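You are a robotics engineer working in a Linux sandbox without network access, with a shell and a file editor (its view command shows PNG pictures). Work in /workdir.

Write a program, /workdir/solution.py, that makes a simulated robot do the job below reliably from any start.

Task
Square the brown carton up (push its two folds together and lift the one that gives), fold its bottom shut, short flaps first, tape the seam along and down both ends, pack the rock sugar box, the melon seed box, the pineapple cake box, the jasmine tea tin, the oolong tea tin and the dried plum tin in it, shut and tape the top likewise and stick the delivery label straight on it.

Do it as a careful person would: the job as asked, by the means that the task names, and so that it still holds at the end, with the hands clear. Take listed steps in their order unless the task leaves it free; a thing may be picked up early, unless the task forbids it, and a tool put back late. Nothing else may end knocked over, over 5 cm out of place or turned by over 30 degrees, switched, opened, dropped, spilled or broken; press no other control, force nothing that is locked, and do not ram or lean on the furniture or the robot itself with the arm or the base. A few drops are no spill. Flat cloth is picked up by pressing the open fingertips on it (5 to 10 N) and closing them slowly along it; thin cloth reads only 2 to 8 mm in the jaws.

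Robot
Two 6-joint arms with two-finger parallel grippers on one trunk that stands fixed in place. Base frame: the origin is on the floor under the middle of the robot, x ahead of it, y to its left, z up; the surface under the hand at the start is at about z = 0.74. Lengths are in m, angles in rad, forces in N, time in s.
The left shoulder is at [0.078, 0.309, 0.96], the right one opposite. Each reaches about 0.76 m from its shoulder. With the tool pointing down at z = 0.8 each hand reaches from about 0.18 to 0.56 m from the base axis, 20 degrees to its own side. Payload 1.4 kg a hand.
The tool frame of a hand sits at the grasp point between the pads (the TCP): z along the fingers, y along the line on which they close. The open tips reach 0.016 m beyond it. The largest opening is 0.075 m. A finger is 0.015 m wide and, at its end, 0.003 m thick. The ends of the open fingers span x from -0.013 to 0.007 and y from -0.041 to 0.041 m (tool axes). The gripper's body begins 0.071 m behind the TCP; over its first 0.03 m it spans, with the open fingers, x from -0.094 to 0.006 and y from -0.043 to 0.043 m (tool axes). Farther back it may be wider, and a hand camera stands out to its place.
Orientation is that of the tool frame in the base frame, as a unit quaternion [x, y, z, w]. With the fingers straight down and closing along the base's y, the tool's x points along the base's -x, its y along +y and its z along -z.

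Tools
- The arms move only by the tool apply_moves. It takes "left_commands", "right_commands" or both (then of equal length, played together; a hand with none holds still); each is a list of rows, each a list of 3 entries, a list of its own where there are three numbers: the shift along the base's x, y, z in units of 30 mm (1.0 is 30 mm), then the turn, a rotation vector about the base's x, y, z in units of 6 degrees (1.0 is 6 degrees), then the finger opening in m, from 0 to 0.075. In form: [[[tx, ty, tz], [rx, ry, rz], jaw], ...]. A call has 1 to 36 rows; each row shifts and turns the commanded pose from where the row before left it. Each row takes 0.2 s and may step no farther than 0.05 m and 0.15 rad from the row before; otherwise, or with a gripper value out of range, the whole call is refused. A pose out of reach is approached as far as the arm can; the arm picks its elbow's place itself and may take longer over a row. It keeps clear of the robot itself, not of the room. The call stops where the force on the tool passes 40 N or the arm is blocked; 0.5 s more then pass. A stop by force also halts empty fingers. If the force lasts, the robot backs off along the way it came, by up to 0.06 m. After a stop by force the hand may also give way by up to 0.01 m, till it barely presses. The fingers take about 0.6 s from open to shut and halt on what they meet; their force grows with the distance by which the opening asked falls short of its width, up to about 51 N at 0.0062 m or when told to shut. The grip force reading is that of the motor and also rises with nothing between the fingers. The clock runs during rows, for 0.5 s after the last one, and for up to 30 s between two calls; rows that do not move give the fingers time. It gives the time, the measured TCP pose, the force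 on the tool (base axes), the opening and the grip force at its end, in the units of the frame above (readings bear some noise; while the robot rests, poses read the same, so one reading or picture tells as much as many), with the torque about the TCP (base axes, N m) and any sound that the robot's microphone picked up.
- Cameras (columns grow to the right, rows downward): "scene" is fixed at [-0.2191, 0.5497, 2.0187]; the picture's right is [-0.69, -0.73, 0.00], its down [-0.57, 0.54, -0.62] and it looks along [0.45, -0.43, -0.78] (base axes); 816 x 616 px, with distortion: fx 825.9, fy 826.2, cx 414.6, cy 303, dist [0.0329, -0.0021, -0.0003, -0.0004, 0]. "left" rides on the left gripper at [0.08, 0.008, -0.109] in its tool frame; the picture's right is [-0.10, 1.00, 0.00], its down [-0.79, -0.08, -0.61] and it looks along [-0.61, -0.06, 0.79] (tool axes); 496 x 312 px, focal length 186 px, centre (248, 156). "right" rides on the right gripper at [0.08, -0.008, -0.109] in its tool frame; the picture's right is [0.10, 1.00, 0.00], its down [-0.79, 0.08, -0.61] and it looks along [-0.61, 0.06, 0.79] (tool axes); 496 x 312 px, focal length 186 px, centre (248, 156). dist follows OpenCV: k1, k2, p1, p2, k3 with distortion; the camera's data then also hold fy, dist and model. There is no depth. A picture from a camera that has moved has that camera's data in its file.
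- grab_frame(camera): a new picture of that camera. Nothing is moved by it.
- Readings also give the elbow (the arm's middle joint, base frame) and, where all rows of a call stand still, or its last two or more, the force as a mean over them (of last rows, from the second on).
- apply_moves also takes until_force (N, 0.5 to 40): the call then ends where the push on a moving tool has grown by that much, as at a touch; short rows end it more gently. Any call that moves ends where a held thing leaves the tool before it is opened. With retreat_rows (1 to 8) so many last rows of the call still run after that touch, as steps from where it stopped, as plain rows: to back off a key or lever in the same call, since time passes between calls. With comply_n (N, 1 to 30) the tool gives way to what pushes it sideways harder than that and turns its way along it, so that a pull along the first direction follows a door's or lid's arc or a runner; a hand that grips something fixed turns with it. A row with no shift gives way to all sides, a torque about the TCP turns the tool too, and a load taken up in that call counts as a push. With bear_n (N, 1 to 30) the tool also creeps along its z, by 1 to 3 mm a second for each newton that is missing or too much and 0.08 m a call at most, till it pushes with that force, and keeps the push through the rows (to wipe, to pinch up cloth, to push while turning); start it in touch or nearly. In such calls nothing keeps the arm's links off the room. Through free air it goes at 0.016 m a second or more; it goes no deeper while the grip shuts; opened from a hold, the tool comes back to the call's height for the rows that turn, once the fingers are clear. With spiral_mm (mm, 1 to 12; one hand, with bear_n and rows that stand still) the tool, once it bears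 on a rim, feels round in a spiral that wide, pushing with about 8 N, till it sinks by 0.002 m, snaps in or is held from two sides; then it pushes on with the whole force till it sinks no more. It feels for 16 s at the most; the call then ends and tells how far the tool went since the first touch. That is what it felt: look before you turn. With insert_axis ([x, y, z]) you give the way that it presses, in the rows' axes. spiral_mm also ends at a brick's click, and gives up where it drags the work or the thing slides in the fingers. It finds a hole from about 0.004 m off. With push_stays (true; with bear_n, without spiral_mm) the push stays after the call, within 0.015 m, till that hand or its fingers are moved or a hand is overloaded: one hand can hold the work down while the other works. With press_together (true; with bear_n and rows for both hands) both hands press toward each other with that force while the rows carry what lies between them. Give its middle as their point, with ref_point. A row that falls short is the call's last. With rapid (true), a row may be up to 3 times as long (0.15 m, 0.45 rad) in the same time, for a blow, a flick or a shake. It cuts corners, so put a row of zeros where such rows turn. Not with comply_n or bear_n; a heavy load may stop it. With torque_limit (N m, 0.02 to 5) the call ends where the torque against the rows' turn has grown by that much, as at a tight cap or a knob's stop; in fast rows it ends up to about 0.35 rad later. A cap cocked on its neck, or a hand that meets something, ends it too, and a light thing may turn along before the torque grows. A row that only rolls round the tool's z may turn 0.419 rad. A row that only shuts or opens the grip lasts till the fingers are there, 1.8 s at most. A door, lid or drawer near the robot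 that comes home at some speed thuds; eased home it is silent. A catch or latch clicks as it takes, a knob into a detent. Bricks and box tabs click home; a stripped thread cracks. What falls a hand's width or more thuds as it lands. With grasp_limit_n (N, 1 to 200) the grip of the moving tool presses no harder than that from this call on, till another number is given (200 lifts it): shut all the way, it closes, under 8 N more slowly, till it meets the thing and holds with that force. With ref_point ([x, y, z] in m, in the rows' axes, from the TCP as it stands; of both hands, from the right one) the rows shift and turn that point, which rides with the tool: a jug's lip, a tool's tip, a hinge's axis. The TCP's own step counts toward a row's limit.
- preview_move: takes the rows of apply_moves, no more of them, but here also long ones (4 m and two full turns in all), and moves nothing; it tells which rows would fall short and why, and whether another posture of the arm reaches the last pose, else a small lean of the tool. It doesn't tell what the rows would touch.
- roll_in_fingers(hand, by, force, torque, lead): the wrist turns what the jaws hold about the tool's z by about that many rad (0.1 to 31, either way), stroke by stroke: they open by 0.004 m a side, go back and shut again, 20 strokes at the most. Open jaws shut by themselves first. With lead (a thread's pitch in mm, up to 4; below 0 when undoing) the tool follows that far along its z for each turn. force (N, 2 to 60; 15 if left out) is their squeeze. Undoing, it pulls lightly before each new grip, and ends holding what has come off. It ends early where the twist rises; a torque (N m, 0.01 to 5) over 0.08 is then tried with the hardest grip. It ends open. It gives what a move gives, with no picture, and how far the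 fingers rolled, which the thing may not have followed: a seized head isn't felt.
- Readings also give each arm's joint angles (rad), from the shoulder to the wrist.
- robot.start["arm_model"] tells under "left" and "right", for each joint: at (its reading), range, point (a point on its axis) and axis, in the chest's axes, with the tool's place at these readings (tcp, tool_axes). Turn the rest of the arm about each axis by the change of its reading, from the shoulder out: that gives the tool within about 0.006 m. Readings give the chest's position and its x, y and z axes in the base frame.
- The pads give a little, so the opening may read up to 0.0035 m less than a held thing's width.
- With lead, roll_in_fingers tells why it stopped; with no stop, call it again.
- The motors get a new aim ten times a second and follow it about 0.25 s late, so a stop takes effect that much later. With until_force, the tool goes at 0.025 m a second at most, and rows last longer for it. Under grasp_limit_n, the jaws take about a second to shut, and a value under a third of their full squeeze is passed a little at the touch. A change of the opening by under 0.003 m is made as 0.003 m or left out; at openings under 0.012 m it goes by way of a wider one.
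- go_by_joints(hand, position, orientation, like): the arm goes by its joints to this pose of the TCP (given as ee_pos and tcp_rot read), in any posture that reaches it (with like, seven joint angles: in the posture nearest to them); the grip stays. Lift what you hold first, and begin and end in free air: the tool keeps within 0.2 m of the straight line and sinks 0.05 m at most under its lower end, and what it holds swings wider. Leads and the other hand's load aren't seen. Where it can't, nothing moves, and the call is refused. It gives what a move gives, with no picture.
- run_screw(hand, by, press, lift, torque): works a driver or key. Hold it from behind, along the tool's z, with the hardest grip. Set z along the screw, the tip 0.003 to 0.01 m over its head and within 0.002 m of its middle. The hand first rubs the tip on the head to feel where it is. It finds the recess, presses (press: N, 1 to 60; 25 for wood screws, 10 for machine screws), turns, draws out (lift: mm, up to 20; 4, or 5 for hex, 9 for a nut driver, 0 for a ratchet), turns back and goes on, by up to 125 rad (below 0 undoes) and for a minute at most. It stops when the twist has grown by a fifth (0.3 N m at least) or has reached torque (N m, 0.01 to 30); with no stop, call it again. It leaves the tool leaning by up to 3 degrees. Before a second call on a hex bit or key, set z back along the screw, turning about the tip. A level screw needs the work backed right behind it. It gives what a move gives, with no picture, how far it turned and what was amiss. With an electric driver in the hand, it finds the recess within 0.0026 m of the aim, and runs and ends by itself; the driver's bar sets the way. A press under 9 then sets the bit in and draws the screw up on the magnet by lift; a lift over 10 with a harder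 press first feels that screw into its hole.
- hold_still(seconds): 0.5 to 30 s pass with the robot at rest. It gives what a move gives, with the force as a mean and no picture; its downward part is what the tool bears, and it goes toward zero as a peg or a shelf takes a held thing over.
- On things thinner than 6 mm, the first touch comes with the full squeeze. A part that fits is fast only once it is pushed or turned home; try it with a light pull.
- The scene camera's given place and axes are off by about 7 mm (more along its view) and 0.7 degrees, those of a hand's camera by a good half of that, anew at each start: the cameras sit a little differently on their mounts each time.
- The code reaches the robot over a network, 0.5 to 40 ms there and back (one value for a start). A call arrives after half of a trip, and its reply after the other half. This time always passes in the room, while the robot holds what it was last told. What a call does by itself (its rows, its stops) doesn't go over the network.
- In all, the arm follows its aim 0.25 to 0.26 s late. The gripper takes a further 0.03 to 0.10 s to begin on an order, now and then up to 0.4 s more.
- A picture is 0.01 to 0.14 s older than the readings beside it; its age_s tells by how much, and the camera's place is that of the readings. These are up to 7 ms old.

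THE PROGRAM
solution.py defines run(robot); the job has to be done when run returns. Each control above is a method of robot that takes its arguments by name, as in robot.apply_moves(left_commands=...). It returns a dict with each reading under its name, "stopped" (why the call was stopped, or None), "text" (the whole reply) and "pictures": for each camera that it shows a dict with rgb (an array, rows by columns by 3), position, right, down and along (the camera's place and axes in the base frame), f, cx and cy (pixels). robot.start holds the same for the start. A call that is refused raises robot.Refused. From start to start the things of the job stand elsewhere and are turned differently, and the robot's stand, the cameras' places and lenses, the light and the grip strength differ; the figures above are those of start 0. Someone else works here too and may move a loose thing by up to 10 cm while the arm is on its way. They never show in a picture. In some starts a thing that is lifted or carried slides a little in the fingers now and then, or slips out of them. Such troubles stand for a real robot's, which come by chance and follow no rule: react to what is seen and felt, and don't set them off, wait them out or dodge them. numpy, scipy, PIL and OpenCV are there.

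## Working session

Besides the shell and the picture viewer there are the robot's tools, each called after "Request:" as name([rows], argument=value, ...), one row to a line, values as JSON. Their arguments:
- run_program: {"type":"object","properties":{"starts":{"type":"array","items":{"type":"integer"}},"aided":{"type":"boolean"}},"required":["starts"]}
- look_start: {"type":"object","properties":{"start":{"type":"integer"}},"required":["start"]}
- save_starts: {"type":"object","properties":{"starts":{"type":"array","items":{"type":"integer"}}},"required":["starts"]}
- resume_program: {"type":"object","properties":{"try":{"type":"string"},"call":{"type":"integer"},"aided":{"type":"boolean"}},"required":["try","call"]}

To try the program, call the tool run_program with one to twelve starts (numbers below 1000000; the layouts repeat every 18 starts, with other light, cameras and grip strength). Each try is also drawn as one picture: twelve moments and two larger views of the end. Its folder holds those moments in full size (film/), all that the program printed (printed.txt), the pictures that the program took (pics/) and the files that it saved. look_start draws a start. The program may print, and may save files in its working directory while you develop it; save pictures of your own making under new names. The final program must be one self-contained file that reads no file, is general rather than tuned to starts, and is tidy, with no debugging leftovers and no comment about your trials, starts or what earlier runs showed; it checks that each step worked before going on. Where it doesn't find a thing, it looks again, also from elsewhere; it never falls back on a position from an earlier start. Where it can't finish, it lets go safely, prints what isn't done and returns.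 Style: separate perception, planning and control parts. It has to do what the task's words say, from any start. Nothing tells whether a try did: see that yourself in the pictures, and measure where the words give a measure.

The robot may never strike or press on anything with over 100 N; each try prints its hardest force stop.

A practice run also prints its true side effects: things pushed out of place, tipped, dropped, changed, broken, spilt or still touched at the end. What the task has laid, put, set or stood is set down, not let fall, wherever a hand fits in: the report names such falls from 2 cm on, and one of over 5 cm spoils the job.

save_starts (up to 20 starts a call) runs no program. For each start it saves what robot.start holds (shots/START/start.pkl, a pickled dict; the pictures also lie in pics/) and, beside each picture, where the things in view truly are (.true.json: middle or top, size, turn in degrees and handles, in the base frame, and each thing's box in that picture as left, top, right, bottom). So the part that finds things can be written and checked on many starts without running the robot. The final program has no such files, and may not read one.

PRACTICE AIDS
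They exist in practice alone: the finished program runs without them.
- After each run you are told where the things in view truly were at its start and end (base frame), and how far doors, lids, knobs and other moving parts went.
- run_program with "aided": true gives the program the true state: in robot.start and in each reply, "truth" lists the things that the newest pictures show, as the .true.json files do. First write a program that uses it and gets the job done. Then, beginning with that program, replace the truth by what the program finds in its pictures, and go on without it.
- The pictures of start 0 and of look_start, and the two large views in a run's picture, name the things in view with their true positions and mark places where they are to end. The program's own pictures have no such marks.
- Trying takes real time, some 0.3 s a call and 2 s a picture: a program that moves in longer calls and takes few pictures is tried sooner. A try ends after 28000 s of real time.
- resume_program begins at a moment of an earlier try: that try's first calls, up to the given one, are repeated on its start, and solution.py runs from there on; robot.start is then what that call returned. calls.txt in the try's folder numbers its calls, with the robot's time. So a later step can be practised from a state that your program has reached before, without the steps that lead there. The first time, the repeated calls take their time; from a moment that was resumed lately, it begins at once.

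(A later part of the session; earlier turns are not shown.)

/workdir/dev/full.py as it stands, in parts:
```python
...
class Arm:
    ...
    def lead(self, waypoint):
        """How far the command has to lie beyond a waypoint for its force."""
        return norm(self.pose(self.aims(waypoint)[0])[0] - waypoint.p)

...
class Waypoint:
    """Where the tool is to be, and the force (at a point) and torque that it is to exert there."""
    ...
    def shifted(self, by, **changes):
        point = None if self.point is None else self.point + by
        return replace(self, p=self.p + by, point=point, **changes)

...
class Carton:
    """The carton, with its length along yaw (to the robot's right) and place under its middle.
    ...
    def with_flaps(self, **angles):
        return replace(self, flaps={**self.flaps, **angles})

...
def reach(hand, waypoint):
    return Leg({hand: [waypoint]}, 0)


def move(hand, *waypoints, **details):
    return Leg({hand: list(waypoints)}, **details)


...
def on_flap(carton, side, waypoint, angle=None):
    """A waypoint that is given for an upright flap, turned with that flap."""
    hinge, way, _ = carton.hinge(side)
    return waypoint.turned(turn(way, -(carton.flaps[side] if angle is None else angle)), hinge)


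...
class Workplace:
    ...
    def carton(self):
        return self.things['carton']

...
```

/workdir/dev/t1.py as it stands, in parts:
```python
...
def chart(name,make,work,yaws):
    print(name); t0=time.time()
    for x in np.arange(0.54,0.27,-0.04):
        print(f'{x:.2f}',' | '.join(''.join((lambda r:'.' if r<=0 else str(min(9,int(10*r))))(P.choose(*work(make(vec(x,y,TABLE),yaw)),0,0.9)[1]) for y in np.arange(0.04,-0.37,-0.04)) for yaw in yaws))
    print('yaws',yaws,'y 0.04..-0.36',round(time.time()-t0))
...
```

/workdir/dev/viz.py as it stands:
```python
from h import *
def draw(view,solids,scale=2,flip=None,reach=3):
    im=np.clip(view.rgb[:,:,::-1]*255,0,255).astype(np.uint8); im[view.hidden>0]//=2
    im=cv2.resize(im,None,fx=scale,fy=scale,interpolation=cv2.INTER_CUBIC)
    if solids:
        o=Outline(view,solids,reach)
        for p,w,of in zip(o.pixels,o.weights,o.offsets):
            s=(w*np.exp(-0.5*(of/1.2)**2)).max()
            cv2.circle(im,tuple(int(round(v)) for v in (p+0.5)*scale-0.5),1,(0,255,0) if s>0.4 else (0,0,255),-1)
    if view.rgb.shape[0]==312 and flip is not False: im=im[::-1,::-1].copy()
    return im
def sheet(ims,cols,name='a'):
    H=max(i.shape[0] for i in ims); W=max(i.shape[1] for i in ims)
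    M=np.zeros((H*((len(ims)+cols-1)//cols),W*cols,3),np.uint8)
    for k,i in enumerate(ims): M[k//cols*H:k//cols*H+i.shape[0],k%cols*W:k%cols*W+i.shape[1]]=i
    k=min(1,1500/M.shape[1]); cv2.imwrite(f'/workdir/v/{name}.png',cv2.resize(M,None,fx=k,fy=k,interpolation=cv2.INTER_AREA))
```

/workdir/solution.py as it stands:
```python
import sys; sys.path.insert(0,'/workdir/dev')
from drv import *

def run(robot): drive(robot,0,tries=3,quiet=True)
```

```bash
cd /workdir; for s in 28 29 30 31 32 33 34 35 36; do echo $s $(stat -c %y runs/087_start$s/solution.py | cut -c12-19) $(stat -c %y runs/087_start$s/0.pkl 2>/dev/null| cut -c12-19) $(stat -c %y runs/087_start$s/film.png | cut -c12-19); done; for s in 31 32; do echo == $s; cut -c1-150 runs/087_start$s/log.txt | sed 's/ T -\?0 -\?0 -\?[01] -\?[01]//' | sed -n '/^3 fold/,$p'; done
```

```text
28 23:09:56 23:11:11 00:00:00
29 23:09:56 23:11:15 00:00:00
30 23:09:54 23:11:06 00:00:00
31 23:10:17 23:11:36 00:00:00
32 23:10:17 23:11:37 00:00:00
33 23:10:39 23:11:50 00:00:00
34 23:10:18 00:00:00
35 23:09:56 23:11:14 00:00:00
36 23:10:19 23:11:39 00:00:00
== 31
3 fold_short_flaps call 117 cpu 2 [ 348 -131  866] y-96 t90 sh87 B 90 83 1 0 T 0 0 -1 2
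   3 [ 377 -186  868] y-46 t90 sh87 B 90 83 1 0 T 0 0 -0 2 l e[-2  2 -1] F[ 0 -1  1]
   saw [ 374 -185  866] y-46 sh87 84 82 5 -1 | true [ 377 -187  866] y-46 t90 sh88 B 90 83 1 0 T 0 0 -0 2
   4 [ 377 -188  866] y-46 t90 sh87 B 90 94 1 -1 T 0 0 -0 2 r e[-3  0 -2] F[-1  0  0]
   5 [ 374 -191  867] y-48 t87 sh87 B 90 96 -18 69 T 0 0 -0 2 l e[-3 -2  3] F[  1  -2 -11]
   6 [ 373 -192  866] y-47 t90 sh88 B 90 94 -6 46 T 0 0 -0 2 l e[-4  0 -2] F[-1  0  1]
   9 [ 373 -192  866] y-47 t90 sh88 B 90 88 -6 38 T 0 0 -0 2 r e[-1  0  3] F[1 0 0]
   saw [ 372 -190  866] y-47 sh88 86 90 -5 39 | true [ 373 -192  866] y-47 t90 sh88 B 90 88 -6 38 T 0 0 0 2
   4 [ 369 -196  866] y-48 t90 sh88 B 90 89 -5 64 T 0 0 0 2 r e[11 14  4] F[-2 -3 -6]
   5 [ 365 -198  866] y-48 t90 sh88 B 90 90 74 83 T 0 0 0 2 l e[-5  0 -4] F[ 0  0 -5]
   6 [ 365 -198  866] y-48 t90 sh88 B 90 90 46 83 T 0 0 0 2 l e[-5  1 -2] F[ 1 -2 -1]
   9 [ 361 -202  866] y-50 t90 sh88 B 90 89 41 48 T 0 0 0 2 r e[-1  0  2] F[1 0 1]
   saw [ 360 -201  866] y-50 sh88 84 90 41 47 | true [ 361 -202  866] y-50 t90 sh88 B 90 89 41 48 T 0 0 2 2
   3 [ 384 -192  868] y-45 t90 sh89 B 90 88 41 48 T 0 0 2 2 l e[ 0 -8  7] F[ 3 -3  0] r e[-3 -1  3] F[-1  2  1]
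   saw [ 378 -188  866] y-46 sh90 86 90 41 46 | true [ 380 -188  866] y-46 t90 sh89 B 90 88 40 48 T 0 0 1 2
   3 [ 380 -188  866] y-46 t90 sh89 B 90 88 40 48 T 0 0 1 2 r e[ 0 -1  1] F[-1  2  1]
   3 [ 380 -188  866] y-46 t90 sh89 B 90 88 40 48 T 0 0 1 2 r e[-1 -2  2] F[0 0 1]
   3 [ 381 -186  866] y-46 t90 sh89 B 90 89 80 84 T 0 0 1 2 l e[-6  1 -1] F[ -1   0 -10]
   4 [ 382 -186  866] y-46 t90 sh89 B 90 90 88 89 T 0 0 1 2 l e[-6  1 -6] F[ 0 -1 -9] r e[-4  1  1] F[-2  0 -1]
   5 [ 382 -186  866] y-46 t90 sh89 B 90 90 90 90 T 0 0 1 2 r e[-1 -1  0] F[ 0  1 -6]
   8 [ 382 -186  866] y-46 t90 sh89 B 90 90 90 90 T 0 0 1 2 r e[-3 -1  0] F[-2  1 -6]
   at leg 11 of 15 [ 382 -186  866] y-46 t90 sh89 B 90 90 90 90 T 0 0 1 2 [ -8.   9. -10.] [ 14. -21.  27.] 0.0 0.0218
Trying again: the tape does not come off the roll.
   recover at call 224 [ 382 -186  866] y-46 t90 sh89 B 90 90 90 90 T 0 0 1 2
   saw [ 379 -185  866] y-46 sh90 90 90 90 90 | true [ 382 -186  866] y-46 t90 sh89 B 90 90 90 90
   3 [ 382 -186  866] y-46 t90 sh89 B 90 90 90 90 r e[-2 -1  0] F[1 1 0]
   3 [ 382 -186  866] y-46 t90 sh89 B 90 90 90 90 l e[-8  4 -8] F[ -1   0 -10]
   4 [ 382 -186  866] y-46 t90 sh89 B 90 90 90 90 l e[-8  5 -8] F[  0   0 -12] r e[-4  1  2] F[0 0 0]
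   5 [ 382 -186  866] y-46 t90 sh89 B 90 90 90 90 r e[-1  0 -2] F[ 0  1 -7]
   8 [ 382 -186  866] y-46 t90 sh89 B 90 90 90 90 r e[-3 -1  0] F[-1  1 -7]
   at leg 11 of 15 [ 382 -186  866] y-46 t90 sh89 B 90 90 90 90 [-11.   8. -10.] [ 13. -20.  27.] 0.0 0.0218
Trying again: the tape does not come off the roll.
   recover at call 288 [ 382 -186  866] y-46 t90 sh89 B 90 90 90 90
   saw [ 379 -185  866] y-46 sh90 90 90 90 90 | true [ 382 -186  866] y-46 t90 sh89 B 90 90 90 90
   3 [ 382 -186  866] y-46 t90 sh89 B 90 90 90 90 r e[-2 -1 -3] F[ 2 -2  1]
   3 [ 382 -186  866] y-46 t90 sh89 B 90 90 90 90 l e[-9  6 -8] F[  0  -1 -11]
   4 [ 382 -186  866] y-46 t90 sh89 B 90 90 90 90 l e[-8  6 -8] F[  0   1 -10] r e[-8  6  4] F[ 0  0 -1]
   5 [ 382 -186  866] y-46 t90 sh89 B 90 90 90 90 r e[-1 -1 -3] F[ 0  1 -6]
   8 [ 382 -186  866] y-46 t90 sh89 B 90 90 90 90 r e[-4  0 -1] F[ 1 -1 -8]
   at leg 11 of 15 [ 382 -186  866] y-46 t90 sh89 B 90 90 90 90 [-10.   9.  -9.] [ 14. -20.  27.] 0.0 0.0218
TROUBLE in 4 the tape does not come off the roll | perform:2404 < manoeuvre:2414 < tape:2666 call 355
== 32
3 fold_short_flaps call 145 cpu 2 [ 276 -214  866] y-75 t90 sh92 B 95 84 1 -1 T 0 0 -1 2
   3 [ 374 -245  871] y-46 t91 sh90 B 95 84 1 -2 l e[-4  4 -3] F[0 1 0]
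   saw [ 371 -245  866] y-46 sh91 91 85 2 -3 | true [ 374 -245  866] y-46 t90 sh90 B 95 84 1 -2
   4 [ 371 -246  867] y-46 t90 sh90 B 95 94 1 -3 r e[-5  1 -2] F[ 0  0 -1]
   5 [ 368 -250  866] y-48 t87 sh90 B 95 96 -11 68 l e[-5 -4  1] F[  2  -2 -10]
   6 [ 368 -250  866] y-47 t90 sh90 B 95 94 -2 45 l e[-3 -1 -5] F[-1  0  0]
   9 [ 368 -250  866] y-47 t90 sh90 B 95 85 -2 38 r e[-3  1  0] F[1 0 0]
   saw [ 367 -250  866] y-48 sh91 89 89 -2 38 | true [ 368 -250  866] y-47 t90 sh90 B 95 85 -2 38
   3 [ 355 -249  867] y-46 t90 sh90 B 95 85 -1 38 r e[0 1 1] F[-1  0  0]
   saw [ 355 -247  866] y-47 sh90 88 89 -2 38 | true [ 356 -249  866] y-46 t90 sh90 B 95 85 -1 38
   4 [ 350 -254  866] y-47 t90 sh91 B 95 87 -1 56 r e[13 16  5] F[-3 -2 -7]
   5 [ 339 -268  905] y-48 t108 sh90 B 95 88 54 57 l e[-1 -1 25] F[  1  -4 -17]
   6 [ 319 -268  871] y-53 t93 sh91 B 95 87 44 40 l e[-18  -5   0] F[ 2  0 -1]
   9 [ 306 -244  866] y-62 t92 sh90 B 95 86 30 38 r e[-2  0  2] F[3 1 2]
   saw [ 305 -245  866] y-63 sh91 82 86 31 37 | true [ 306 -244  866] y-62 t92 sh90 B 95 86 30 38 T 0 0 1 -24
Trying again: the near flap has sprung back.
   recover at call 198 [ 306 -244  866] y-62 t92 sh90 B 95 86 30 38 T 0 0 1 -24
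   saw [ 304 -243  866] y-63 sh90 84 85 32 37 | true [ 306 -244  866] y-62 t92 sh90 B 95 86 30 38 T 0 0 1 -24
   3 [ 334 -231  866] y-58 t92 sh90 B 95 86 30 38 T 0 0 1 -24 l e[ 2 -7  5] F[ 2 -2 -1] r e[-4  1  1] F[0 3 0]
   saw [ 331 -229  866] y-59 sh90 86 86 31 36 | true [ 333 -229  866] y-58 t92 sh90 B 95 86 30 37 T 0 0 1 -24
   3 [ 370 -218  867] y-46 t91 sh90 B 95 86 30 37 T 1 0 1 -24 l e[ 5 -4  5] F[ 3 -4  0] r e[-6  1  1] F[-2  3  0]
   saw [ 366 -219  866] y-47 sh90 87 87 31 36 | true [ 368 -217  866] y-47 t92 sh90 B 95 86 30 37 T 0 0 1 -24
   4 [ 354 -226  866] y-48 t92 sh91 B 95 86 30 51 T 0 0 1 -24 r e[11 17  0] F[-2 -3 -6]
   5 [ 349 -228  883] y-57 t99 sh92 B 95 89 57 62 T 0 0 1 -24 l e[ 5  0 12] F[  2  -4 -14]
   6 [ 333 -231  873] y-58 t91 sh91 B 95 87 44 50 T 0 0 1 -24 l e[-6 -6  7] F[1 0 2]
   9 [ 327 -230  866] y-59 t92 sh90 B 94 86 32 38 T 0 0 1 -24 r e[-1 -3  0] F[0 0 1]
   saw [ 326 -232  866] y-60 sh91 80 87 33 37 | true [ 327 -230  866] y-59 t92 sh90 B 94 86 32 38 T 0 0 1 -25
   3 [ 368 -217  867] y-46 t92 sh90 B 94 85 32 38 T 0 -0 1 -25 l e[ 3 -4  5] F[ 3 -4  0] r e[-7  3 -1] F[-1  2  1]
   saw [ 366 -219  866] y-46 sh91 82 85 33 36 | true [ 367 -216  866] y-46 t92 sh90 B 94 85 32 38 T 0 -0 1 -25
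   3 [ 367 -216  866] y-46 t92 sh90 B 94 85 32 38 T 0 -0 1 -25 r e[-1 -1  0] F[ 0  0 -1]
   at leg 3 of 15 [ 374 -206  866] y-48 t91 sh89 B 94 86 48 38 T 0 -0 1 -25 [-17.  -9.  -6.] 0.0506
Trying again: the left hand is not where it should be.
   recover at call 281 [ 374 -206  866] y-48 t91 sh89 B 94 86 32 38 T 0 0 1 -25
   saw [ 370 -204  866] y-48 sh89 87 88 34 36 | true [ 374 -206  866] y-48 t91 sh89 B 94 86 32 38 T -0 0 -2 -21
   3 [ 356 -228  866] y-47 t91 sh90 B 94 85 32 38 T -0 0 -2 -21 l e[ 6 -1  4] F[ 2 -4 -1] r e[-4  5 -5] F[-3  2  0]
   saw [ 352 -228  866] y-47 sh90 87 86 34 36 | true [ 354 -229  866] y-47 t91 sh90 B 94 85 32 38 T -0 0 2 -21
   3 [ 354 -229  866] y-47 t91 sh90 B 94 85 32 38 T -0 0 2 -21 r e[-1  0 -1] F[ 1 -1  0]
   at leg 3 of 15 [ 373 -203  866] y-50 t91 sh90 B 104 86 35 38 T 0 0 2 -21 [-20.   4. -24.] 0.0506
TROUBLE in 4 the left hand is not where it should be | perform:2400 < manoeuvre:2414 < tape:2666 call 330
```

```bash
cd /workdir; cat src/f3_tape.py; sed -n 1,191p src/b_arm.py
```

```text
# ======================================================================================
# Planning: the tape gun
# ======================================================================================

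GUN_WEIGHT, GUN_BALANCE = 4.3, vec(0.03, 0.005, 0)
GUN_BALLS = np.array([[*(GUN_ROLL + 0.026 * heading(a)), 0.03] for a in range(0, 360, 60)]
                     + [[u, -0.0185, 0, 0.016] for u in (-0.14, -0.115, -0.09)]
                     + [[0.105, -0.02, 0, 0.029], [0.128, -0.037, 0, 0.026]])
ROLLER_RADIUS, HANDLE_WIDTH = 0.011, (0.015, 0.026)


@dataclass
class GunGrip:
    """How the right hand holds the gun: the pose of the tool in the gun's frame."""
    p: np.ndarray
    R: np.ndarray

    def load(self):
        return Load(GUN_WEIGHT, (GUN_BALANCE - self.p) @ self.R,
                    np.column_stack([(GUN_BALLS[:, :3] - self.p) @ self.R, GUN_BALLS[:, 3]]))

    def waypoint(self, p, R, **details):
        """The hand's waypoint for a pose of the gun."""
        return Waypoint(p + R @ self.p, R @ self.R, **details)

    def gun_pose(self, p, R):
        return p - R @ self.R.T @ self.p, R @ self.R.T

    def rolling(self, roller, onward, rise, force=NONE):
        """Waypoint for the roller's place, the level way that it goes and the handle's angle above that way."""
        head, side = -cos(rise) * onward - sin(rise) * Z, np.cross(Z, onward)
        R = np.column_stack([head, np.cross(side, head), side])
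        return self.waypoint(roller - R @ GUN_ROLLER, R, force=force, point=roller)


# For taping, the hand's camera has to be on the side of the gun's head.
TAPING_GRIP = GunGrip(vec(-0.046, -0.0185, -0.008), aim(180, 100))


def taking_gun(gun):
    """Ways to grip the gun for taping; the jaws may turn it a little as they shut."""
    for spin in (0, 6, 12):
        grasp = TAPING_GRIP.waypoint(*gun.pose(), jaw=0.06)
        after = replace(gun, yaw=gun.yaw + spin, place=at_height(grasp.p + turn(Z, spin) @ (gun.place - grasp.p), TABLE))
        grasp = riding(grasp, gun, after)
        yield [reach(RIGHT, grasp.shifted(0.085 * Z)), move(RIGHT, grasp.shifted(0.012 * Z), exact=True),
               move(RIGHT, grasp, speed=0.03, exact=True),
               move(RIGHT, replace(grasp, jaw=0), rows=5, width=HANDLE_WIDTH, after=after)]


def nudging_gun(gun, goal):
    """Ways to slide the gun over the table by its handle."""
    way = between(gun, goal)
    for pitch, hold in ((60, -0.058), (46, -0.055), (75, -0.085)):
        grasp = GunGrip(vec(hold, GUN_HANDLE[1], 0), aim(0, pitch)).waypoint(*gun.pose(), jaw=0.05)
        end = riding(grasp, gun, goal)
        yield [reach(RIGHT, grasp.shifted(0.08 * Z)), move(RIGHT, grasp, exact=True),
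               move(RIGHT, replace(grasp, jaw=0), rows=4, width=HANDLE_WIDTH),
               move(RIGHT, *(replace(riding(grasp, gun, g), jaw=0, force=Z) for g in way), speed=0.05, rows=2, exact=True,
                    after=goal, swept=blocks_of(way[1:])),
               release(RIGHT, end), move(RIGHT, end.shifted(0.08 * Z))]


def gun_staging(planner, gun):
    """The nearest place of the gun in which it can be gripped for taping."""
    places = [replace(gun, place=gun.place + vec(x, y, 0), yaw=gun.yaw + spin) for spin in range(0, 91, 10)
              for x in np.arange(-0.12, 0.07, 0.03) for y in np.arange(-0.06, 0.1, 0.03)]
    places.sort(key=lambda place: norm(place.place - gun.place) + 0.002 * (place.yaw - gun.yaw))
    for enough in (0.4, 0.15):
        for place in places:
            if planner.choose(taking_gun(place), place, enough)[0] and (place is places[0] or (
                    planner.table.room_at(place.place)[0] > 0.06 and planner.choose(nudging_gun(gun, place), gun, enough)[0])):
                return gun if place is places[0] else place
    raise Trouble('no way to take the tape gun')


def taping(carton, grip):
    """Ways to tape the seam from right to left, in three parts: up the right end, along the top and down the left end.

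    The left hand holds the flaps shut and steadies the carton; each part ends with the tape still whole.
    """
    top, onward = carton.top() + 0.0008 * Z, -carton.along
    end = HALF_LENGTH + BOARD / 2 + ROLLER_RADIUS
    shut = carton.with_flaps(**SHUT)

    def roller(x, z, rise, forward=0.0, down=0.0):
        return grip.rolling(top + x * onward + z * Z, onward, rise, forward * onward - down * Z)

    for steady, swing, low in itertools.product((GRIPPING_PITCH, 40), (50, 35), (30, 38)):
        def flaps(z, push, jaw=0.05, against=0.0):
            pitch = GRIPPING_PITCH - np.interp(z, [0.02, 0.09], [0, 18])
            return fingertip(top + 0.05 * onward + z * Z, aim(carton.yaw, pitch), -push * Z - against * onward, jaw)

        def edge(push, up=0.0):
            return pressing(top + 0.064 * carton.across + 0.02 * onward + up * Z, aim(carton.yaw - swing, 42), push)

        def brace(push, up=0.0, against=0.0):
            spot = pressing(top + 0.038 * carton.across + 0.03 * onward + up * Z, aim(carton.yaw - swing, steady - 200 * up), push)
            return replace(spot, force=spot.force + against * onward)

        firm = steady == GRIPPING_PITCH
        closing = [flaps(0.005, 0), flaps(0.005, 6)] if carton.is_shut() else [
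            flaps(0.035, 3, 0.065, 0.4), flaps(0.02, 8, 0.05, 1)]
        yield [
            reach(RIGHT, roller(-end - 0.035, 0.03, 100)), move(RIGHT, roller(-end - 0.02, -0.05, 100), exact=True),
            reach(LEFT, flaps(0.09, 0, OPEN)),
            move(LEFT, flaps(0.047, 0, OPEN), *closing, flaps(0.005, 12), rows=4, slack=0.018, after=shut),
            both(*({LEFT: flaps(0.005, 12, 0.05, max(0, push - 2.5)), RIGHT: roller(-end, z, 100, push)} for z, push in (
                (-0.05, 0), (-0.05, 6), (-0.05, 6), (-0.032, 6), (-0.014, 6), (0.003, 6), (0.003, 1))), rows=4, sound='rip'),
            move(RIGHT, roller(-end, 0.026, 95), roller(-0.1, 0.023, 90), roller(-0.1, ROLLER_RADIUS, 85, 0, 7),
                 *(roller(x, ROLLER_RADIUS, 80, 1, 7) for x in (-0.075, -0.05)), rows=4, sound='rip'),
            move(LEFT, flaps(0.007, 0), flaps(0.05, 0).shifted(0.03 * onward), rows=3),
            move(LEFT, edge(0, 0.04), edge(0), edge(7), rows=4),
            move(RIGHT, *(roller(x, ROLLER_RADIUS, 75, 1, 7) for x in (-0.025, 0, 0.025, 0.05, 0.075)),
                 roller(0.1, ROLLER_RADIUS, 60, 1, 7), rows=4, sound='rip'),
            move(RIGHT, roller(0.108, 0.014, 43, 0, 1), roller(end + 0.013, 0.014, low), roller(end + 0.013, -0.01, low), rows=4),
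            move(LEFT, edge(0), edge(0, 0.02), brace(0, 0.02), brace(0), brace(12), rows=3),
            both(*({LEFT: brace(12, 0, (1 + 1.5 * firm) * push / 5), RIGHT: roller(end, z, low, -push * (1 + 0.25 * firm))}
                   for z, push in ((-0.01, 2), (-0.01, 4.6), (-0.028, 4.6), (-0.046, 4.6), (-0.062, 4.6))), rows=4, sound='rip'),
            move(RIGHT, *(roller(end, -0.062, rise, -4) for rise in (44, 50, 55, 60)), rows=4),
            both({LEFT: brace(12), RIGHT: roller(end + 0.025, -0.055, 52)}, rows=4),
            move(LEFT, brace(0), brace(0, 0.04).shifted(0.025 * carton.across), rows=3)]


# ======================================================================================
# Models: the arms
# ======================================================================================

LEFT, RIGHT = 'left', 'right'
SIDE = {LEFT: 1, RIGHT: -1}
OTHER = {LEFT: RIGHT, RIGHT: LEFT}
OPEN = 0.075
TIP = vec(-0.003, 0, 0.016)                 # end of the fingers, in the tool frame
GRIPPING_PITCH = 54                         # from here on the fingers press with their rubber ends
CAMERA = vec(0.08, 0, -0.109)
WRIST_TO_TCP = vec(0.044, 0, 0.1664)
UPPER_ARM, FOREARM, WRIST_LINK = 0.264, vec(0.245, 0, 0.06), 0.074
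FLANGE = np.array([[0, 0, 1], [0, 1, 0], [-1, 0, 0.0]])
JOINT_MIN = vec(-2.583, -1.536, 0.035, -1.536, 0.17, -2.059)   # joint 5 is kept off its singular ends
JOINT_MAX = vec(3.019, 2.059, 3.054, 1.536, 2.97, 2.059)
STIFFNESS = vec(80, 80, 80, 10, 10, 10)     # N m per radian
STALL = 0.15                                # an arm that trails its command this far is stopped as blocked
HEAD = Block(vec(-0.005, 0, 1.495), vec(0.07, 0.105, 0.05), np.eye(3))
TRUNK = Block(vec(0, 0, 0.86), vec(0.15, 0.4, 0.04), np.eye(3))
MAST = Block(vec(-0.03, 0, 1.2), vec(0.03, 0.03, 0.3), np.eye(3))


def arm_base(hand):
    return vec(0.06, 0.3 * SIDE[hand], 0.96)


def ideal_chain(hand, q):
    """Joint places, joint axes, the axes of the forearm and the pose of the tool, as the robot reckons them."""
    s = SIDE[hand]
    A1 = from_rotvec(-s * q[0] * Z)
    A2 = A1 @ from_rotvec(q[1] * Y)
    A3 = A2 @ from_rotvec((q[2] - math.pi / 2) * Y)
    A4 = A3 @ from_rotvec(q[3] * Y)
    A5 = A4 @ from_rotvec(s * (q[4] - math.pi / 2) * Z)
    R = A5 @ from_rotvec(-s * q[5] * X) @ FLANGE
    shoulder = arm_base(hand) + 0.02 * A1[:, 0]
    elbow = shoulder + UPPER_ARM * A2[:, 2]
    bend = elbow + A3 @ FOREARM
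    wrist = bend + WRIST_LINK * A4[:, 0]
    places = np.array([arm_base(hand), shoulder, elbow, bend, wrist, wrist])
    axes = np.array([-s * Z, A1[:, 1], A1[:, 1], A1[:, 1], s * A4[:, 2], -s * A5[:, 0]])
    return places, axes, A3, wrist + R @ WRIST_TO_TCP, R


def ideal_pose(hand, q):
    return ideal_chain(hand, q)[3:]


def ideal_joints(hand, p, R):
    """Joint angles for a tool pose, and how much farther the arm could stretch."""
    s = SIDE[hand]
    w = p - R @ WRIST_TO_TCP - arm_base(hand)
    swing = math.atan2(w[1], w[0])
    A = from_rotvec(swing * Z)
    z = A.T @ R[:, 2]
    yaw = math.asin(min(1, max(-1, z[1])))
    pitch = math.atan2(-z[2], z[0])
    if pitch < -math.pi / 2:
        pitch += 2 * math.pi
    out = math.hypot(w[0], w[1]) - 0.02 - WRIST_LINK * math.cos(pitch)
    up = w[2] + WRIST_LINK * math.sin(pitch)
    span, lower = math.hypot(out, up), math.hypot(FOREARM[0], FOREARM[2])
    fold = math.acos(min(1, max(-1, (span ** 2 - UPPER_ARM ** 2 - lower ** 2) / (2 * UPPER_ARM * lower))))
    q2 = math.atan2(out, up) - math.atan2(lower * math.sin(fold), UPPER_ARM + lower * math.cos(fold))
    q3 = fold + math.atan2(FOREARM[2], FOREARM[0])
    B = (A @ from_rotvec(pitch * Y) @ from_rotvec(yaw * Z)).T @ R @ FLANGE.T
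    q = vec(-s * swing, q2, q3, pitch - q2 - q3 + math.pi / 2, math.pi / 2 + s * yaw,
            -s * math.atan2(B[2, 1], B[1, 1]))
    return q, UPPER_ARM + lower - span


def joint_room(q):
    return min((q - JOINT_MIN).min(), (JOINT_MAX - q).min())


def sag(q):
    """How far the joints give under the arm's own weight without the motors reading it."""
    wrist = 1.1 * math.sin(q[1] + q[2] + q[3])
    elbow = wrist + 4.9 * math.sin(q[1] + q[2] - 0.24)
    return vec(0, 0.0014 * (elbow + 9 * math.sin(q[1])), 0.0014 * elbow, 0.0096 * wrist, 0, 0)


FINGER_BALLS = np.array([[-0.003, 0.001, 0.012, 0.004], [-0.007, 0.003, -0.002, 0.007], [-0.003, 0.005, -0.022, 0.009],
                         [-0.025, 0.005, -0.016, 0.009], [-0.005, 0.009, -0.042, 0.011], [-0.03, 0.008, -0.038, 0.012],
                         [-0.055, 0.008, -0.037, 0.011]]
                        + [[x, 0.012, -0.06, 0.013] for x in (-0.005, -0.031, -0.057, -0.083)])
PALM_BALLS = np.array([[x, y, -0.088, 0.02] for x in (-0.076, -0.044, -0.012) for y in (-0.024, 0, 0.024)]
                      + [[-0.044, 0, -0.125, 0.034], [*CAMERA, 0.02], [0.045, 0, -0.125, 0.012],
                         [0.015, 0, -0.135, 0.012]])
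TIP_BALLS, BOTH_FINGERS = 6, 2 * len(FINGER_BALLS)
FINGER_CORNERS = np.array([[x, y, 0.016] for x in (-0.013, 0.007) for y in (0, 0.003)]
                          + [[0.007, 0, -0.07], [0.007, 0.025, -0.07], [0.007, 0.025, -0.05], [-0.065, 0, -0.035],
                             [-0.065, 0.02, -0.05]])


def hand_balls(jaw):
    """The gripper as balls (x, y, z, radius) in the tool frame, the TIP_BALLS of the fingers' ends first."""
    finger = FINGER_BALLS + vec(0, jaw / 2, 0, 0)
    return np.vstack([np.stack([finger, finger * vec(1, -1, 1, 1)], axis=1).reshape(-1, 4), PALM_BALLS])


class Arm:
    """An arm as it truly stands, in terms of the joint angles that its motors read.

    Its errors are six joint offsets and the shift of the tool in a middling posture.
    """

    def __init__(self, hand, errors=(0,) * 9):
        self.hand, self.offsets, self.shift = hand, vec(*errors[:6]), NONE
        middling = vec(0.38, 0.15 * SIDE[hand], 0.82)
        self.shift = middling + errors[6:9] - self.pose(ideal_joints(hand, middling, aim(0, 90))[0])[0]

    def chain(self, q):
        places, axes, forearm, p, R = ideal_chain(self.hand, q + self.offsets + sag(q))
        return places + self.shift, axes, forearm, p + self.shift, R

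    def pose(self, q):
        return self.chain(q)[3:]

    def joints(self, p, R):
        """Joint angles for a tool pose, and the room left to the nearest limit (below 0: out of reach)."""
        q, stretch = ideal_joints(self.hand, p - self.shift, R)
        q = q - self.offsets - sag(q - self.offsets)
        return q, min(joint_room(q), 10 * stretch)

    def aims(self, waypoint, load=None):
        """The joint aims that make the soft arm hold a waypoint, and the room left to their limits."""
        q, room = self.joints(waypoint.p, waypoint.R)
        pushes = [(waypoint.force, waypoint.p if waypoint.point is None else waypoint.point)]
        if load is not None:
            pushes.append((load.weight * Z, waypoint.p + waypoint.R @ load.centre))
        elif not waypoint.force.any() and not waypoint.torque.any():
            return q, room
        places, axes = self.chain(q)[:2]
        moments = sum(np.cross(point - places, force) for force, point in pushes) + waypoint.torque
        q = q + (axes * moments).sum(axis=1) / STIFFNESS
        return q, min(room, joint_room(q))

    def lead(self, waypoint):
        """How far the command has to lie beyond a waypoint for its force."""
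        return norm(self.pose(self.aims(waypoint)[0])[0] - waypoint.p)

    def balls(self, q, jaw, load=None):
        """The gripper, what it holds and the links, as balls in the base frame."""
        (_, shoulder, elbow, bend, wrist, _), axes, forearm, p, R = self.chain(q)
        tool = hand_balls(jaw) if load is None else np.vstack([hand_balls(jaw), load.balls])
        root = elbow + FOREARM[2] * forearm[:, 2]
        links = [[*(wrist + out * SIDE[self.hand] * axes[4]), 0.033] for out in (0, 0.045, 0.077)] + [[*bend, 0.045]]
        links += [[*(root + (bend - root) * t), 0.038] for t in (0.8, 0.6, 0.4, 0.2)] + [[*(root + elbow) / 2, 0.06]]
        links += [[*(shoulder + (elbow - shoulder) * t), 0.045] for t in (0.75, 0.5, 0.25)] + [[*shoulder, 0.06]]
        return np.vstack([np.column_stack([p + tool[:, :3] @ R.T, tool[:, 3]]), links])


@dataclass
class Load:
    """What a hand holds: its weight, centre of mass and balls, in the tool frame."""
    weight: float
    centre: np.ndarray
    balls: np.ndarray


@dataclass
class Waypoint:
    """Where the tool is to be, and the force (at a point) and torque that it is to exert there."""
    p: np.ndarray
    R: np.ndarray
    jaw: float = 0.0
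    force: np.ndarray = field(default_factory=NONE.copy)
    point: np.ndarray = None
    torque: np.ndarray = field(default_factory=NONE.copy)

    def shifted(self, by, **changes):
        point = None if self.point is None else self.point + by
        return replace(self, p=self.p + by, point=point, **changes)

    def turned(self, Q, pivot, **changes):
        point = None if self.point is None else pivot + Q @ (self.point - pivot)
        return replace(self, p=pivot + Q @ (self.p - pivot), R=Q @ self.R, point=point, **changes)


def fingertip(point, R, force=NONE, jaw=0.0):
    """Waypoint that has the end of the fingers at a point."""
    return Waypoint(point - R @ TIP, R, jaw, force, point)


def pressing(point, R, push, jaw=0.0):
    """Waypoint that has the lowest corner of the fingers bear down on a point."""
    return fingertip(point + 0.01 * abs(R[2, 0]) * Z, R, -push * Z, jaw)
```

```bash
cd /workdir; stat -c '%y %n' runs/087_start36/*.pkl | cut -c12-19,36-; ls runs/087_start31/film; sed -n 195,226p runs/087_start31/calls.txt | cut -c1-200; cat dev/sv.py; cat dev/mont.py
```

```text
23:11:39 runs/087_start36/0.pkl
23:12:37 runs/087_start36/1.pkl
23:12:57 runs/087_start36/2.pkl
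23:14:05 runs/087_start36/3.pkl
23:17:03 runs/087_start36/4.pkl
23:17:54 runs/087_start36/5.pkl
23:21:21 runs/087_start36/6.pkl
23:22:42 runs/087_start36/7.pkl
23:23:56 runs/087_start36/trouble.pkl
23:23:57 runs/087_start36/views.pkl
00_0s.png
01_59s.png
02_110s.png
03_184s.png
04_272s.png
05_395s.png
06_543s.png
07_583s.png
08_613s.png
09_722s.png
10_743s.png
11_856s.png
195 484.6 s apply_moves
196 486.3 s apply_moves
197 487.0 s apply_moves
198 487.7 s apply_moves
199 488.4 s apply_moves
200 492.2 s apply_moves
201 495.9 s apply_moves
202 502.4 s apply_moves
203 507.1 s apply_moves
204 509.7 s apply_moves
205 514.6 s apply_moves
206 520.1 s apply_moves
207 523.7 s apply_moves
208 527.6 s apply_moves
209 532.1 s apply_moves
210 533.0 s apply_moves
211 535.0 s apply_moves
212 536.1 s apply_moves
213 537.0 s apply_moves
214 539.0 s apply_moves
215 543.3 s apply_moves
216 551.3 s apply_moves
217 553.1 s apply_moves
218 554.4 s apply_moves
219 555.1 s apply_moves
220 555.8 s apply_moves
221 557.1 s apply_moves
222 558.5 s apply_moves
223 560.2 s apply_moves
224 561.9 s apply_moves
225 562.8 s apply_moves
226 563.8 s apply_moves
"""sheet of a run's views: sv.py RUN cols [indices]"""
from viz import *
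V=views(sys.argv[1]); idx=[int(i) for i in sys.argv[3:]] or range(len(V))
ims=[]
for i in idx:
    n,c,v,th,T=V[i]; im=np.clip(v.rgb[:,:,::-1]*255,0,255).astype(np.uint8)
    im=im[::-1,::-1].copy() if c!='scene' else cv2.resize(im[100:500,90:726],(496,312),interpolation=cv2.INTER_AREA)
    cv2.putText(im,f'{i} {n} {c}',(3,14),0,0.45,(0,255,255)); ims.append(im)
sheet(ims,int(sys.argv[2])); print(len(V))
import sys,cv2,numpy as np,glob
def mont(files,out,cols=3,scale=1.0,crop=None,gain=1.0):
    ims=[]
    for f in files:
        im=cv2.imread(f)
        if ('left' in f.split('/')[-1] or 'right' in f.split('/')[-1]) and im.shape[0]==312: im=im[::-1,::-1]
        elif crop: im=im[crop[1]:crop[3],crop[0]:crop[2]]
        im=cv2.resize(im,None,fx=scale,fy=scale,interpolation=cv2.INTER_CUBIC if scale>1 else cv2.INTER_AREA)
        im=(255*(im/255.)**(1/gain)).astype(np.uint8).copy()
        cv2.putText(im,f.split('/')[-1][:-4],(3,14),0,0.5,(0,255,255),1); ims.append(im)
    H=max(i.shape[0] for i in ims); W=max(i.shape[1] for i in ims); cols=min(cols,len(ims))
    M=np.zeros((H*((len(ims)+cols-1)//cols),W*cols,3),np.uint8)
    for k,i in enumerate(ims): M[k//cols*H:k//cols*H+i.shape[0],k%cols*W:k%cols*W+i.shape[1]]=i
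    cv2.imwrite(out,M)
if __name__=='__main__':
    import argparse
    a=argparse.ArgumentParser(); a.add_argument('files',nargs='+'); a.add_argument('-c',type=int,default=3); a.add_argument('-s',type=float,default=1); a.add_argument('-g',type=float,default=1.3); a.add_argument('-k',default=None); a.add_argument('-o',default='/workdir/v/a.png')
    a=a.parse_args(); mont(a.files,a.o,a.c,a.s,[int(x) for x in a.k.split(',')] if a.k else None,a.g)
```

View /workdir/runs/087_start31/film.png

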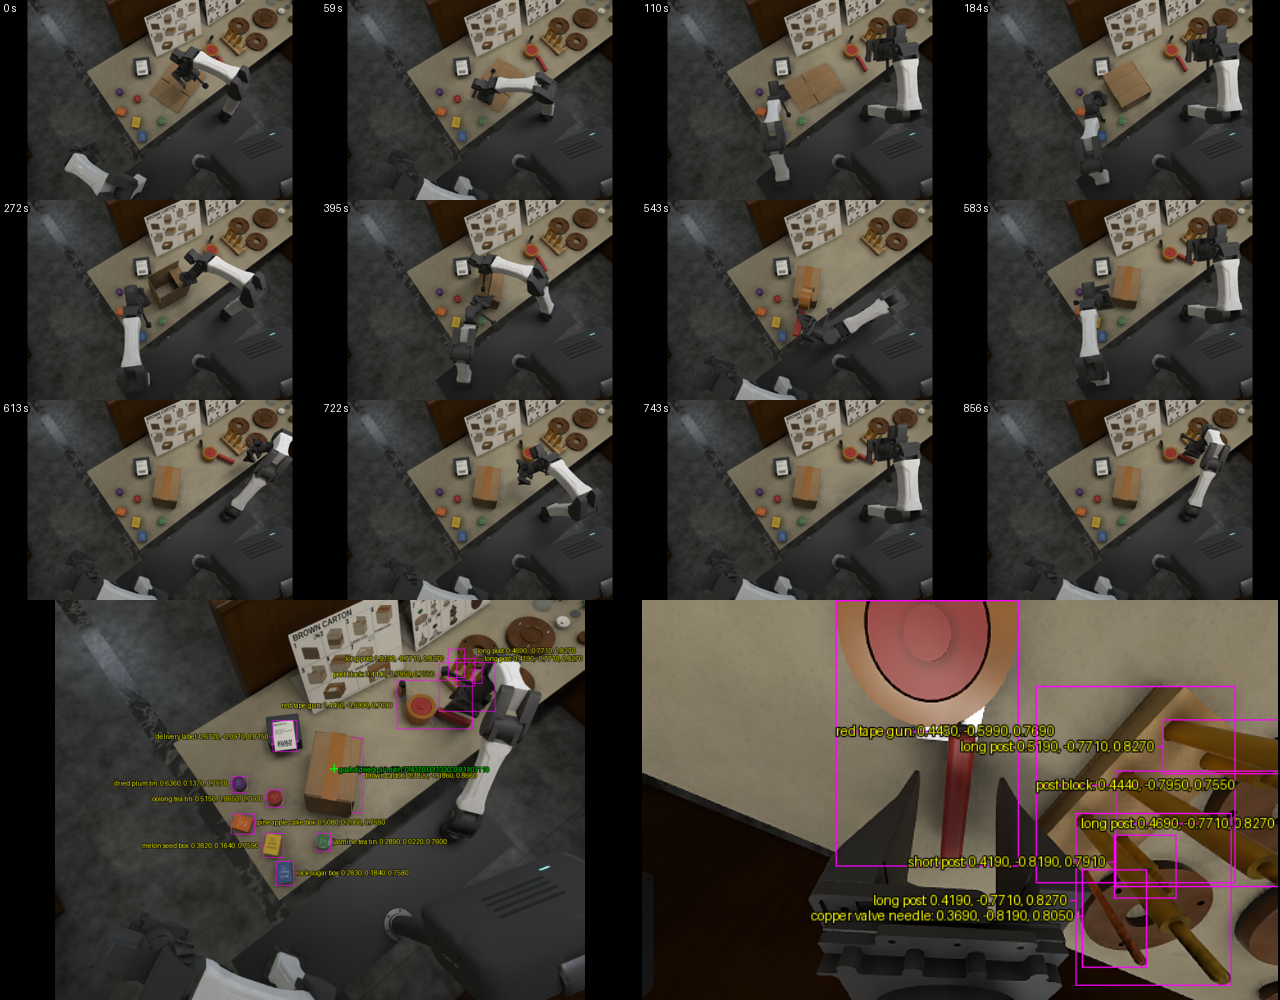

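```bash
cd /workdir/dev; export OMP_NUM_THREADS=1; cat t1.py t3.py; sed -n 1,120p ../src/e_travel.py
```

```text
from off import *
# kinematic maps, empty table
w=world(3); w.things={'gun':Gun(vec(0.5,-1.2,TABLE),0)}; w.fixtures=[]; P=planner(w)
def chart(name,make,work,yaws):
    print(name); t0=time.time()
    for x in np.arange(0.54,0.27,-0.04):
        print(f'{x:.2f}',' | '.join(''.join((lambda r:'.' if r<=0 else str(min(9,int(10*r))))(P.choose(*work(make(vec(x,y,TABLE),yaw)),0,0.9)[1]) for y in np.arange(0.04,-0.37,-0.04)) for yaw in yaws))
    print('yaws',yaws,'y 0.04..-0.36',round(time.time()-t0))
if __name__=='__main__':
    chart('squaring',FlatCarton,lambda c:(squaring(c),c),(-105,-90,-75,-60))
    chart('sliding',FlatCarton,lambda c:(sliding(c,c),c),(-114,-90,-75,-53))
    L=lambda p,y:Carton(p,y,True,shear=80)
    chart('standing',L,lambda c:(standing_up(c,c),c),(-105,-90,-75,-60))
from t1 import *
def D(n,o,c,lim=0.45):
    print(n,c.place[:2],c.yaw); o=list(o); b=P.choose(o,c,-3)[0]; print(' option',[i for i,x in enumerate(o) if x is b]); diag(P,b,c,lim)
if __name__=='__main__':
  c=Carton(vec(0.38,-0.22,TABLE),-85,shear=85); D('L',folding_short(c,LEFT,135),c)
  P.loads=dict(left=None,right=TAPING_GRIP.load())
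  for x,y,yaw,t in ((0.44,-0.15,-55,1),(0.42,-0.22,-55,1),(0.42,-0.15,-68,1),(0.38,-0.12,-58,1)):
    c=Carton(vec(x,y,TABLE),yaw,taped=t).with_flaps(left=88,right=88,near=45,far=45); D('tape',taping(c,TAPING_GRIP),c,0.3)
# ======================================================================================
# Planning: free ways
# ======================================================================================

ROBOT_BODY = [standing_block(vec(0, 0), (0.31, 0.82, 0.9), foot=0), replace(MAST, half=MAST.half + 0.01), HEAD]
PARKED = vec(-0.55, -0.35, 1.55, 1.3, math.pi / 2, 0)
TRAVEL_MARGIN = 0.03


class Trouble(Exception):
    """A step didn't go as it should."""


def apart(balls, others):
    return (np.linalg.norm(balls[:, None, :3] - others[:, :3], axis=-1) - balls[:, 3:] - others[:, 3]).min()


def allowed(balls, others):
    """How far a commanded posture is from being refused for coming near the robot's trunk or its other arm."""
    balls = balls[:-4]
    return min((ROBOT_BODY[0].distance(balls[:, :3]) - balls[:, 3]).min() - 0.014, apart(balls, others) + 0.008)


class Space:
    """What one arm has to keep clear of; its fingers and its load may touch the work."""

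    def __init__(self, arm, blocks, others=None, load=None, work=()):
        self.arm, self.others, self.load, self.work = arm, others, load, len(work)
        blocks = [*work, *blocks, *ROBOT_BODY]
        self.middles = np.array([b.middle for b in blocks])
        self.halves = np.array([b.half for b in blocks])
        self.axes = np.array([b.axes for b in blocks])
        self.rounds = np.array([[b.is_round] for b in blocks])

    def clearance(self, q, jaw, fingers=True):
        """Least distance of the arm from anything; the fingers may be left out where they are to touch."""
        balls = self.arm.balls(q, jaw, self.load)[:-4]
        points, radii = balls[:, :3], balls[:, 3]
        gaps = box_distance((points[None] - self.middles[:, None]) @ self.axes, self.halves[:, None], self.rounds) - radii
        gaps[:self.work, :BOTH_FINGERS] = gaps[:self.work, BOTH_FINGERS + len(PALM_BALLS):-9] = 1
        least = min(gaps[:, 0 if fingers else TIP_BALLS:].min(), (points[:, 2] - radii)[0 if fingers else TIP_BALLS:].min() - TABLE)
        least = min(least, (np.linalg.norm(points[:-3] - arm_base(self.arm.hand), axis=1) - radii[:-3]).min() - 0.082)
        return least if self.others is None else min(least, apart(balls, self.others))


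def plan_travel(space, start, goal, jaw):
    """Joint postures from start to goal, with clear straight joint moves between them."""
    arm = space.arm
    ends = [(q, space.clearance(q, jaw) - 0.003) for q in (start, goal)]

    def is_clear(q):
        needed = min(TRAVEL_MARGIN, *(c + 0.04 * np.abs(q - end).max() for end, c in ends))
        return space.clearance(q, jaw) >= needed

    def is_free(a, b):
        steps = int(np.abs((b - a) * vec(1, 1, 1, 0.6, 0.6, 0.5)).max() / 0.025) + 2
        order = sorted(range(1, steps), key=lambda i: -(i & -i))
        return all(is_clear(a + (b - a) * i / steps) for i in order)

    if is_free(start, goal):
        return [start, goal]
    nodes = [start, goal, PARKED]
    for q in (start, goal):
        p, R = arm.pose(q)
        for back, up in ((0.04, 0), (0.08, 0), (0, 0.05), (0.04, 0.05), (0, 0.11), (0.08, 0.1), (0.04, 0.18)):
            via, room = arm.joints(p - back * R[:, 2] + up * Z, R)
            if room > 0.02:
                nodes.append(via)
        nodes += [q - vec(0, lift, 0, 0, 0, 0) for lift in (0.15, 0.35, 0.7)]
    chance = np.random.default_rng(0)
    blocked, free = {(0, 1), (1, 0)}, set()
    for spread in (0.0, 0.2, 0.35, 0.6):
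        for _ in range(40 if spread else 0):
            q = start + (goal - start) * chance.choice([0, 1, chance.random()]) + chance.normal(0, spread, 6)
            nodes.append(np.clip(q - vec(0, spread, 0, 0, 0, 0), JOINT_MIN + 0.2, JOINT_MAX - 0.2))
        nodes[2:] = [q for q in nodes[2:] if is_clear(q) and arm.joints(*arm.pose(q))[1] > 0]
        for _ in range(400):
            way = shortest_way(nodes, blocked)
            if way is None:
                break
            for a, b in zip(way, way[1:]):
                if (a, b) not in free and not is_free(nodes[a], nodes[b]):
                    blocked |= {(a, b), (b, a)}
                    break
                free.add((a, b))
            else:
                return [nodes[i] for i in way]
    raise Trouble(f'no free way for the {arm.hand} arm')


def shortest_way(nodes, blocked):
    """Indices of the shortest chain from node 0 to node 1 that uses no blocked pair."""
    nodes = np.array(nodes)
    lengths = np.linalg.norm(nodes[:, None] - nodes, axis=-1) + 0.1
    queue, done = [(0.0, 0.0, [0])], set()
    while queue:
        _, cost, way = heapq.heappop(queue)
        last = way[-1]
        if last == 1:
            return way
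        if last not in done:
            done.add(last)
            for i in range(len(nodes)):
                if i not in done and (last, i) not in blocked:
                    total = cost + lengths[last, i]
                    heapq.heappush(queue, (total + lengths[i, 1], total, way + [i]))
    return None


def merit(space, waypoints, fingers=False):
    """How comfortable a chain of waypoints is, in joint room and clearance; below 0 it can't be done."""
    worst = 1.0
    for w in waypoints:
        worst = min(worst, space.arm.aims(w, space.load)[1] / 0.3)
        if worst < 0:
            break
        worst = min(worst, space.clearance(space.arm.joints(w.p, w.R)[0], w.jaw, fingers) / 0.02)
    return worst
```

```bash
cd /workdir/dev; export OMP_NUM_THREADS=1; cat > t6.py <<'E'
from t1 import *
def fold(carton,side,pitch,at=-0.095):
    hinge,way,_=carton.hinge(side)
    grasp=Waypoint(hinge+at*carton.along+0.046*Z,aim(carton.yaw,pitch),0.04)
    def folded(angle,torque=0.0,push=6.0,jaw=0.0): return replace(on_flap(carton,side,grasp,angle),jaw=jaw,force=-push*Z,point=hinge,torque=-torque*way)
    taken,loose=on_flap(carton,side,grasp),folded(45,0,0,0.025)
    return [reach(LEFT,taken.shifted(0.03*Z-0.055*carton.along)),move(LEFT,taken.shifted(0.01*Z-0.045*carton.along),taken),move(LEFT,*(folded(*s) for s in LONG_TWIST),after=carton),move(LEFT,loose.shifted(0.01*Z-0.05*carton.along),loose.shifted(0.05*Z-0.06*carton.along),after=carton)]
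for taped in (False,True):
  for pitch in (0,8,20):
    mk=lambda p,y:Carton(p,y,taped=taped).with_flaps(left=88,right=88)
    chart(f'taped {taped} pitch {pitch}',mk,lambda c:([fold(c,FAR,pitch)+fold(c,NEAR,pitch)],c),(-90,-75,-60,-45,-30))
c=Carton(vec(0.464,-0.203,TABLE),-42); print([round(Arm(LEFT).lead(w),3) for w in fold(c,NEAR,20,-0.089)[2].chains[LEFT]])
c=Carton(vec(0.43,-0.14,TABLE),-46); print([round(Arm(LEFT).lead(w),3) for w in fold(c,NEAR,8)[2].chains[LEFT]])
E
python3 t6.py
```

```text
taped False pitch 0
0.54 ....022.... | .136999994. | 22356999999 | ..135799999 | ..03589995.
0.50 ....03571.. | .0467999997 | ..013689999 | ...02589999 | ...0369999.
0.46 ....146895. | .0124689999 | ....0358999 | .....258999 | ...........
0.42 ....2479997 | ....0358999 | .....036999 | ........... | ...........
0.38 ....2469999 | .....025899 | ........... | ........... | ...........
0.34 .....136999 | ........... | ........... | ........... | ...........
0.30 ........... | ........... | ........... | ........... | ...........
yaws (-90, -75, -60, -45, -30) y 0.04..-0.36 4
taped False pitch 8
0.54 .....1..... | .036999981. | 34578999998 | 01358999995 | .135899991.
0.50 .....244... | .0379999993 | 01235899999 | ..035899999 | ..03589995.
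0.46 ....035891. | .0345799999 | ...03589999 | ...03589999 | ...........
0.42 ....1479993 | ...02479999 | ....0369999 | ........... | ...........
0.38 ....2589999 | .....247999 | ........... | ........... | ...........
0.34 ....1358999 | ........... | ........... | ........... | ...........
0.30 ......02334 | ........... | ........... | ........... | ...........
yaws (-90, -75, -60, -45, -30) y 0.04..-0.36 4
taped False pitch 20
0.54 ........... | ...13685... | 2589999997. | 4689999997. | 578999993..
0.50 ........... | ...2479992. | 34579999998 | 13589999991 | 345799998..
0.46 ......12... | ..035899993 | .0247999999 | .0368999995 | .12233322..
0.42 .....02462. | ..135899999 | ..025789999 | ........... | ...........
0.38 .....135793 | ...03589999 | ........... | ........... | ...........
0.34 ....0257999 | ........... | ........... | ........... | ...........
0.30 ....0222332 | ........... | ........... | ........... | ...........
yaws (-90, -75, -60, -45, -30) y 0.04..-0.36 4
taped True pitch 0
0.54 ....022.... | .112357995. | ....0247999 | .....036999 | .....15895.
0.50 ....03572.. | ....0246997 | ......14799 | ......03799 | ...........
0.46 ....145795. | ......14799 | .......1489 | ........... | ...........
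0.42 .....024797 | .......1479 | ........... | ........... | ...........
0.38 .......2479 | ........... | ........... | ........... | ...........
0.34 ........258 | ........... | ........... | ........... | ...........
0.30 ........... | ........... | ........... | ........... | ...........
yaws (-90, -75, -60, -45, -30) y 0.04..-0.36 2
taped True pitch 8
0.54 .....10.... | .034689993. | ....1479999 | ....1479997 | ....147993.
0.50 .....2460.. | ...02469995 | .....147999 | .....147999 | .....15897.
0.46 ....035893. | .....036999 | ......14899 | ......1210. | ...........
0.42 ....0247995 | .......3699 | .......2110 | ........... | ...........
0.38 ......03799 | .......0478 | ........... | ........... | ...........
0.34 .......0479 | ........... | ........... | ........... | ...........
0.30 ........000 | ........... | ........... | ........... | ...........
yaws (-90, -75, -60, -45, -30) y 0.04..-0.36 3
taped True pitch 20
0.54 ........... | ...136893.. | ..025799993 | ...26999990 | ..0257998..
0.50 ......0.... | ...1368996. | ....1489999 | ....3699995 | ....148990.
0.46 ......123.. | .....259997 | .....259999 | .......0233 | ...........
0.42 .....02466. | ......26999 | .........02 | ........... | ...........
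0.38 ......25797 | .......0358 | ........... | ........... | ...........
0.34 .......2699 | ........... | ........... | ........... | ...........
0.30 ........... | ........... | ........... | ........... | ...........
yaws (-90, -75, -60, -45, -30) y 0.04..-0.36 3
[0.08, 0.08, 0.081, 0.084, 0.085, 0.083, 0.081]
[0.078, 0.078, 0.079, 0.081, 0.081, 0.078, 0.077]
```

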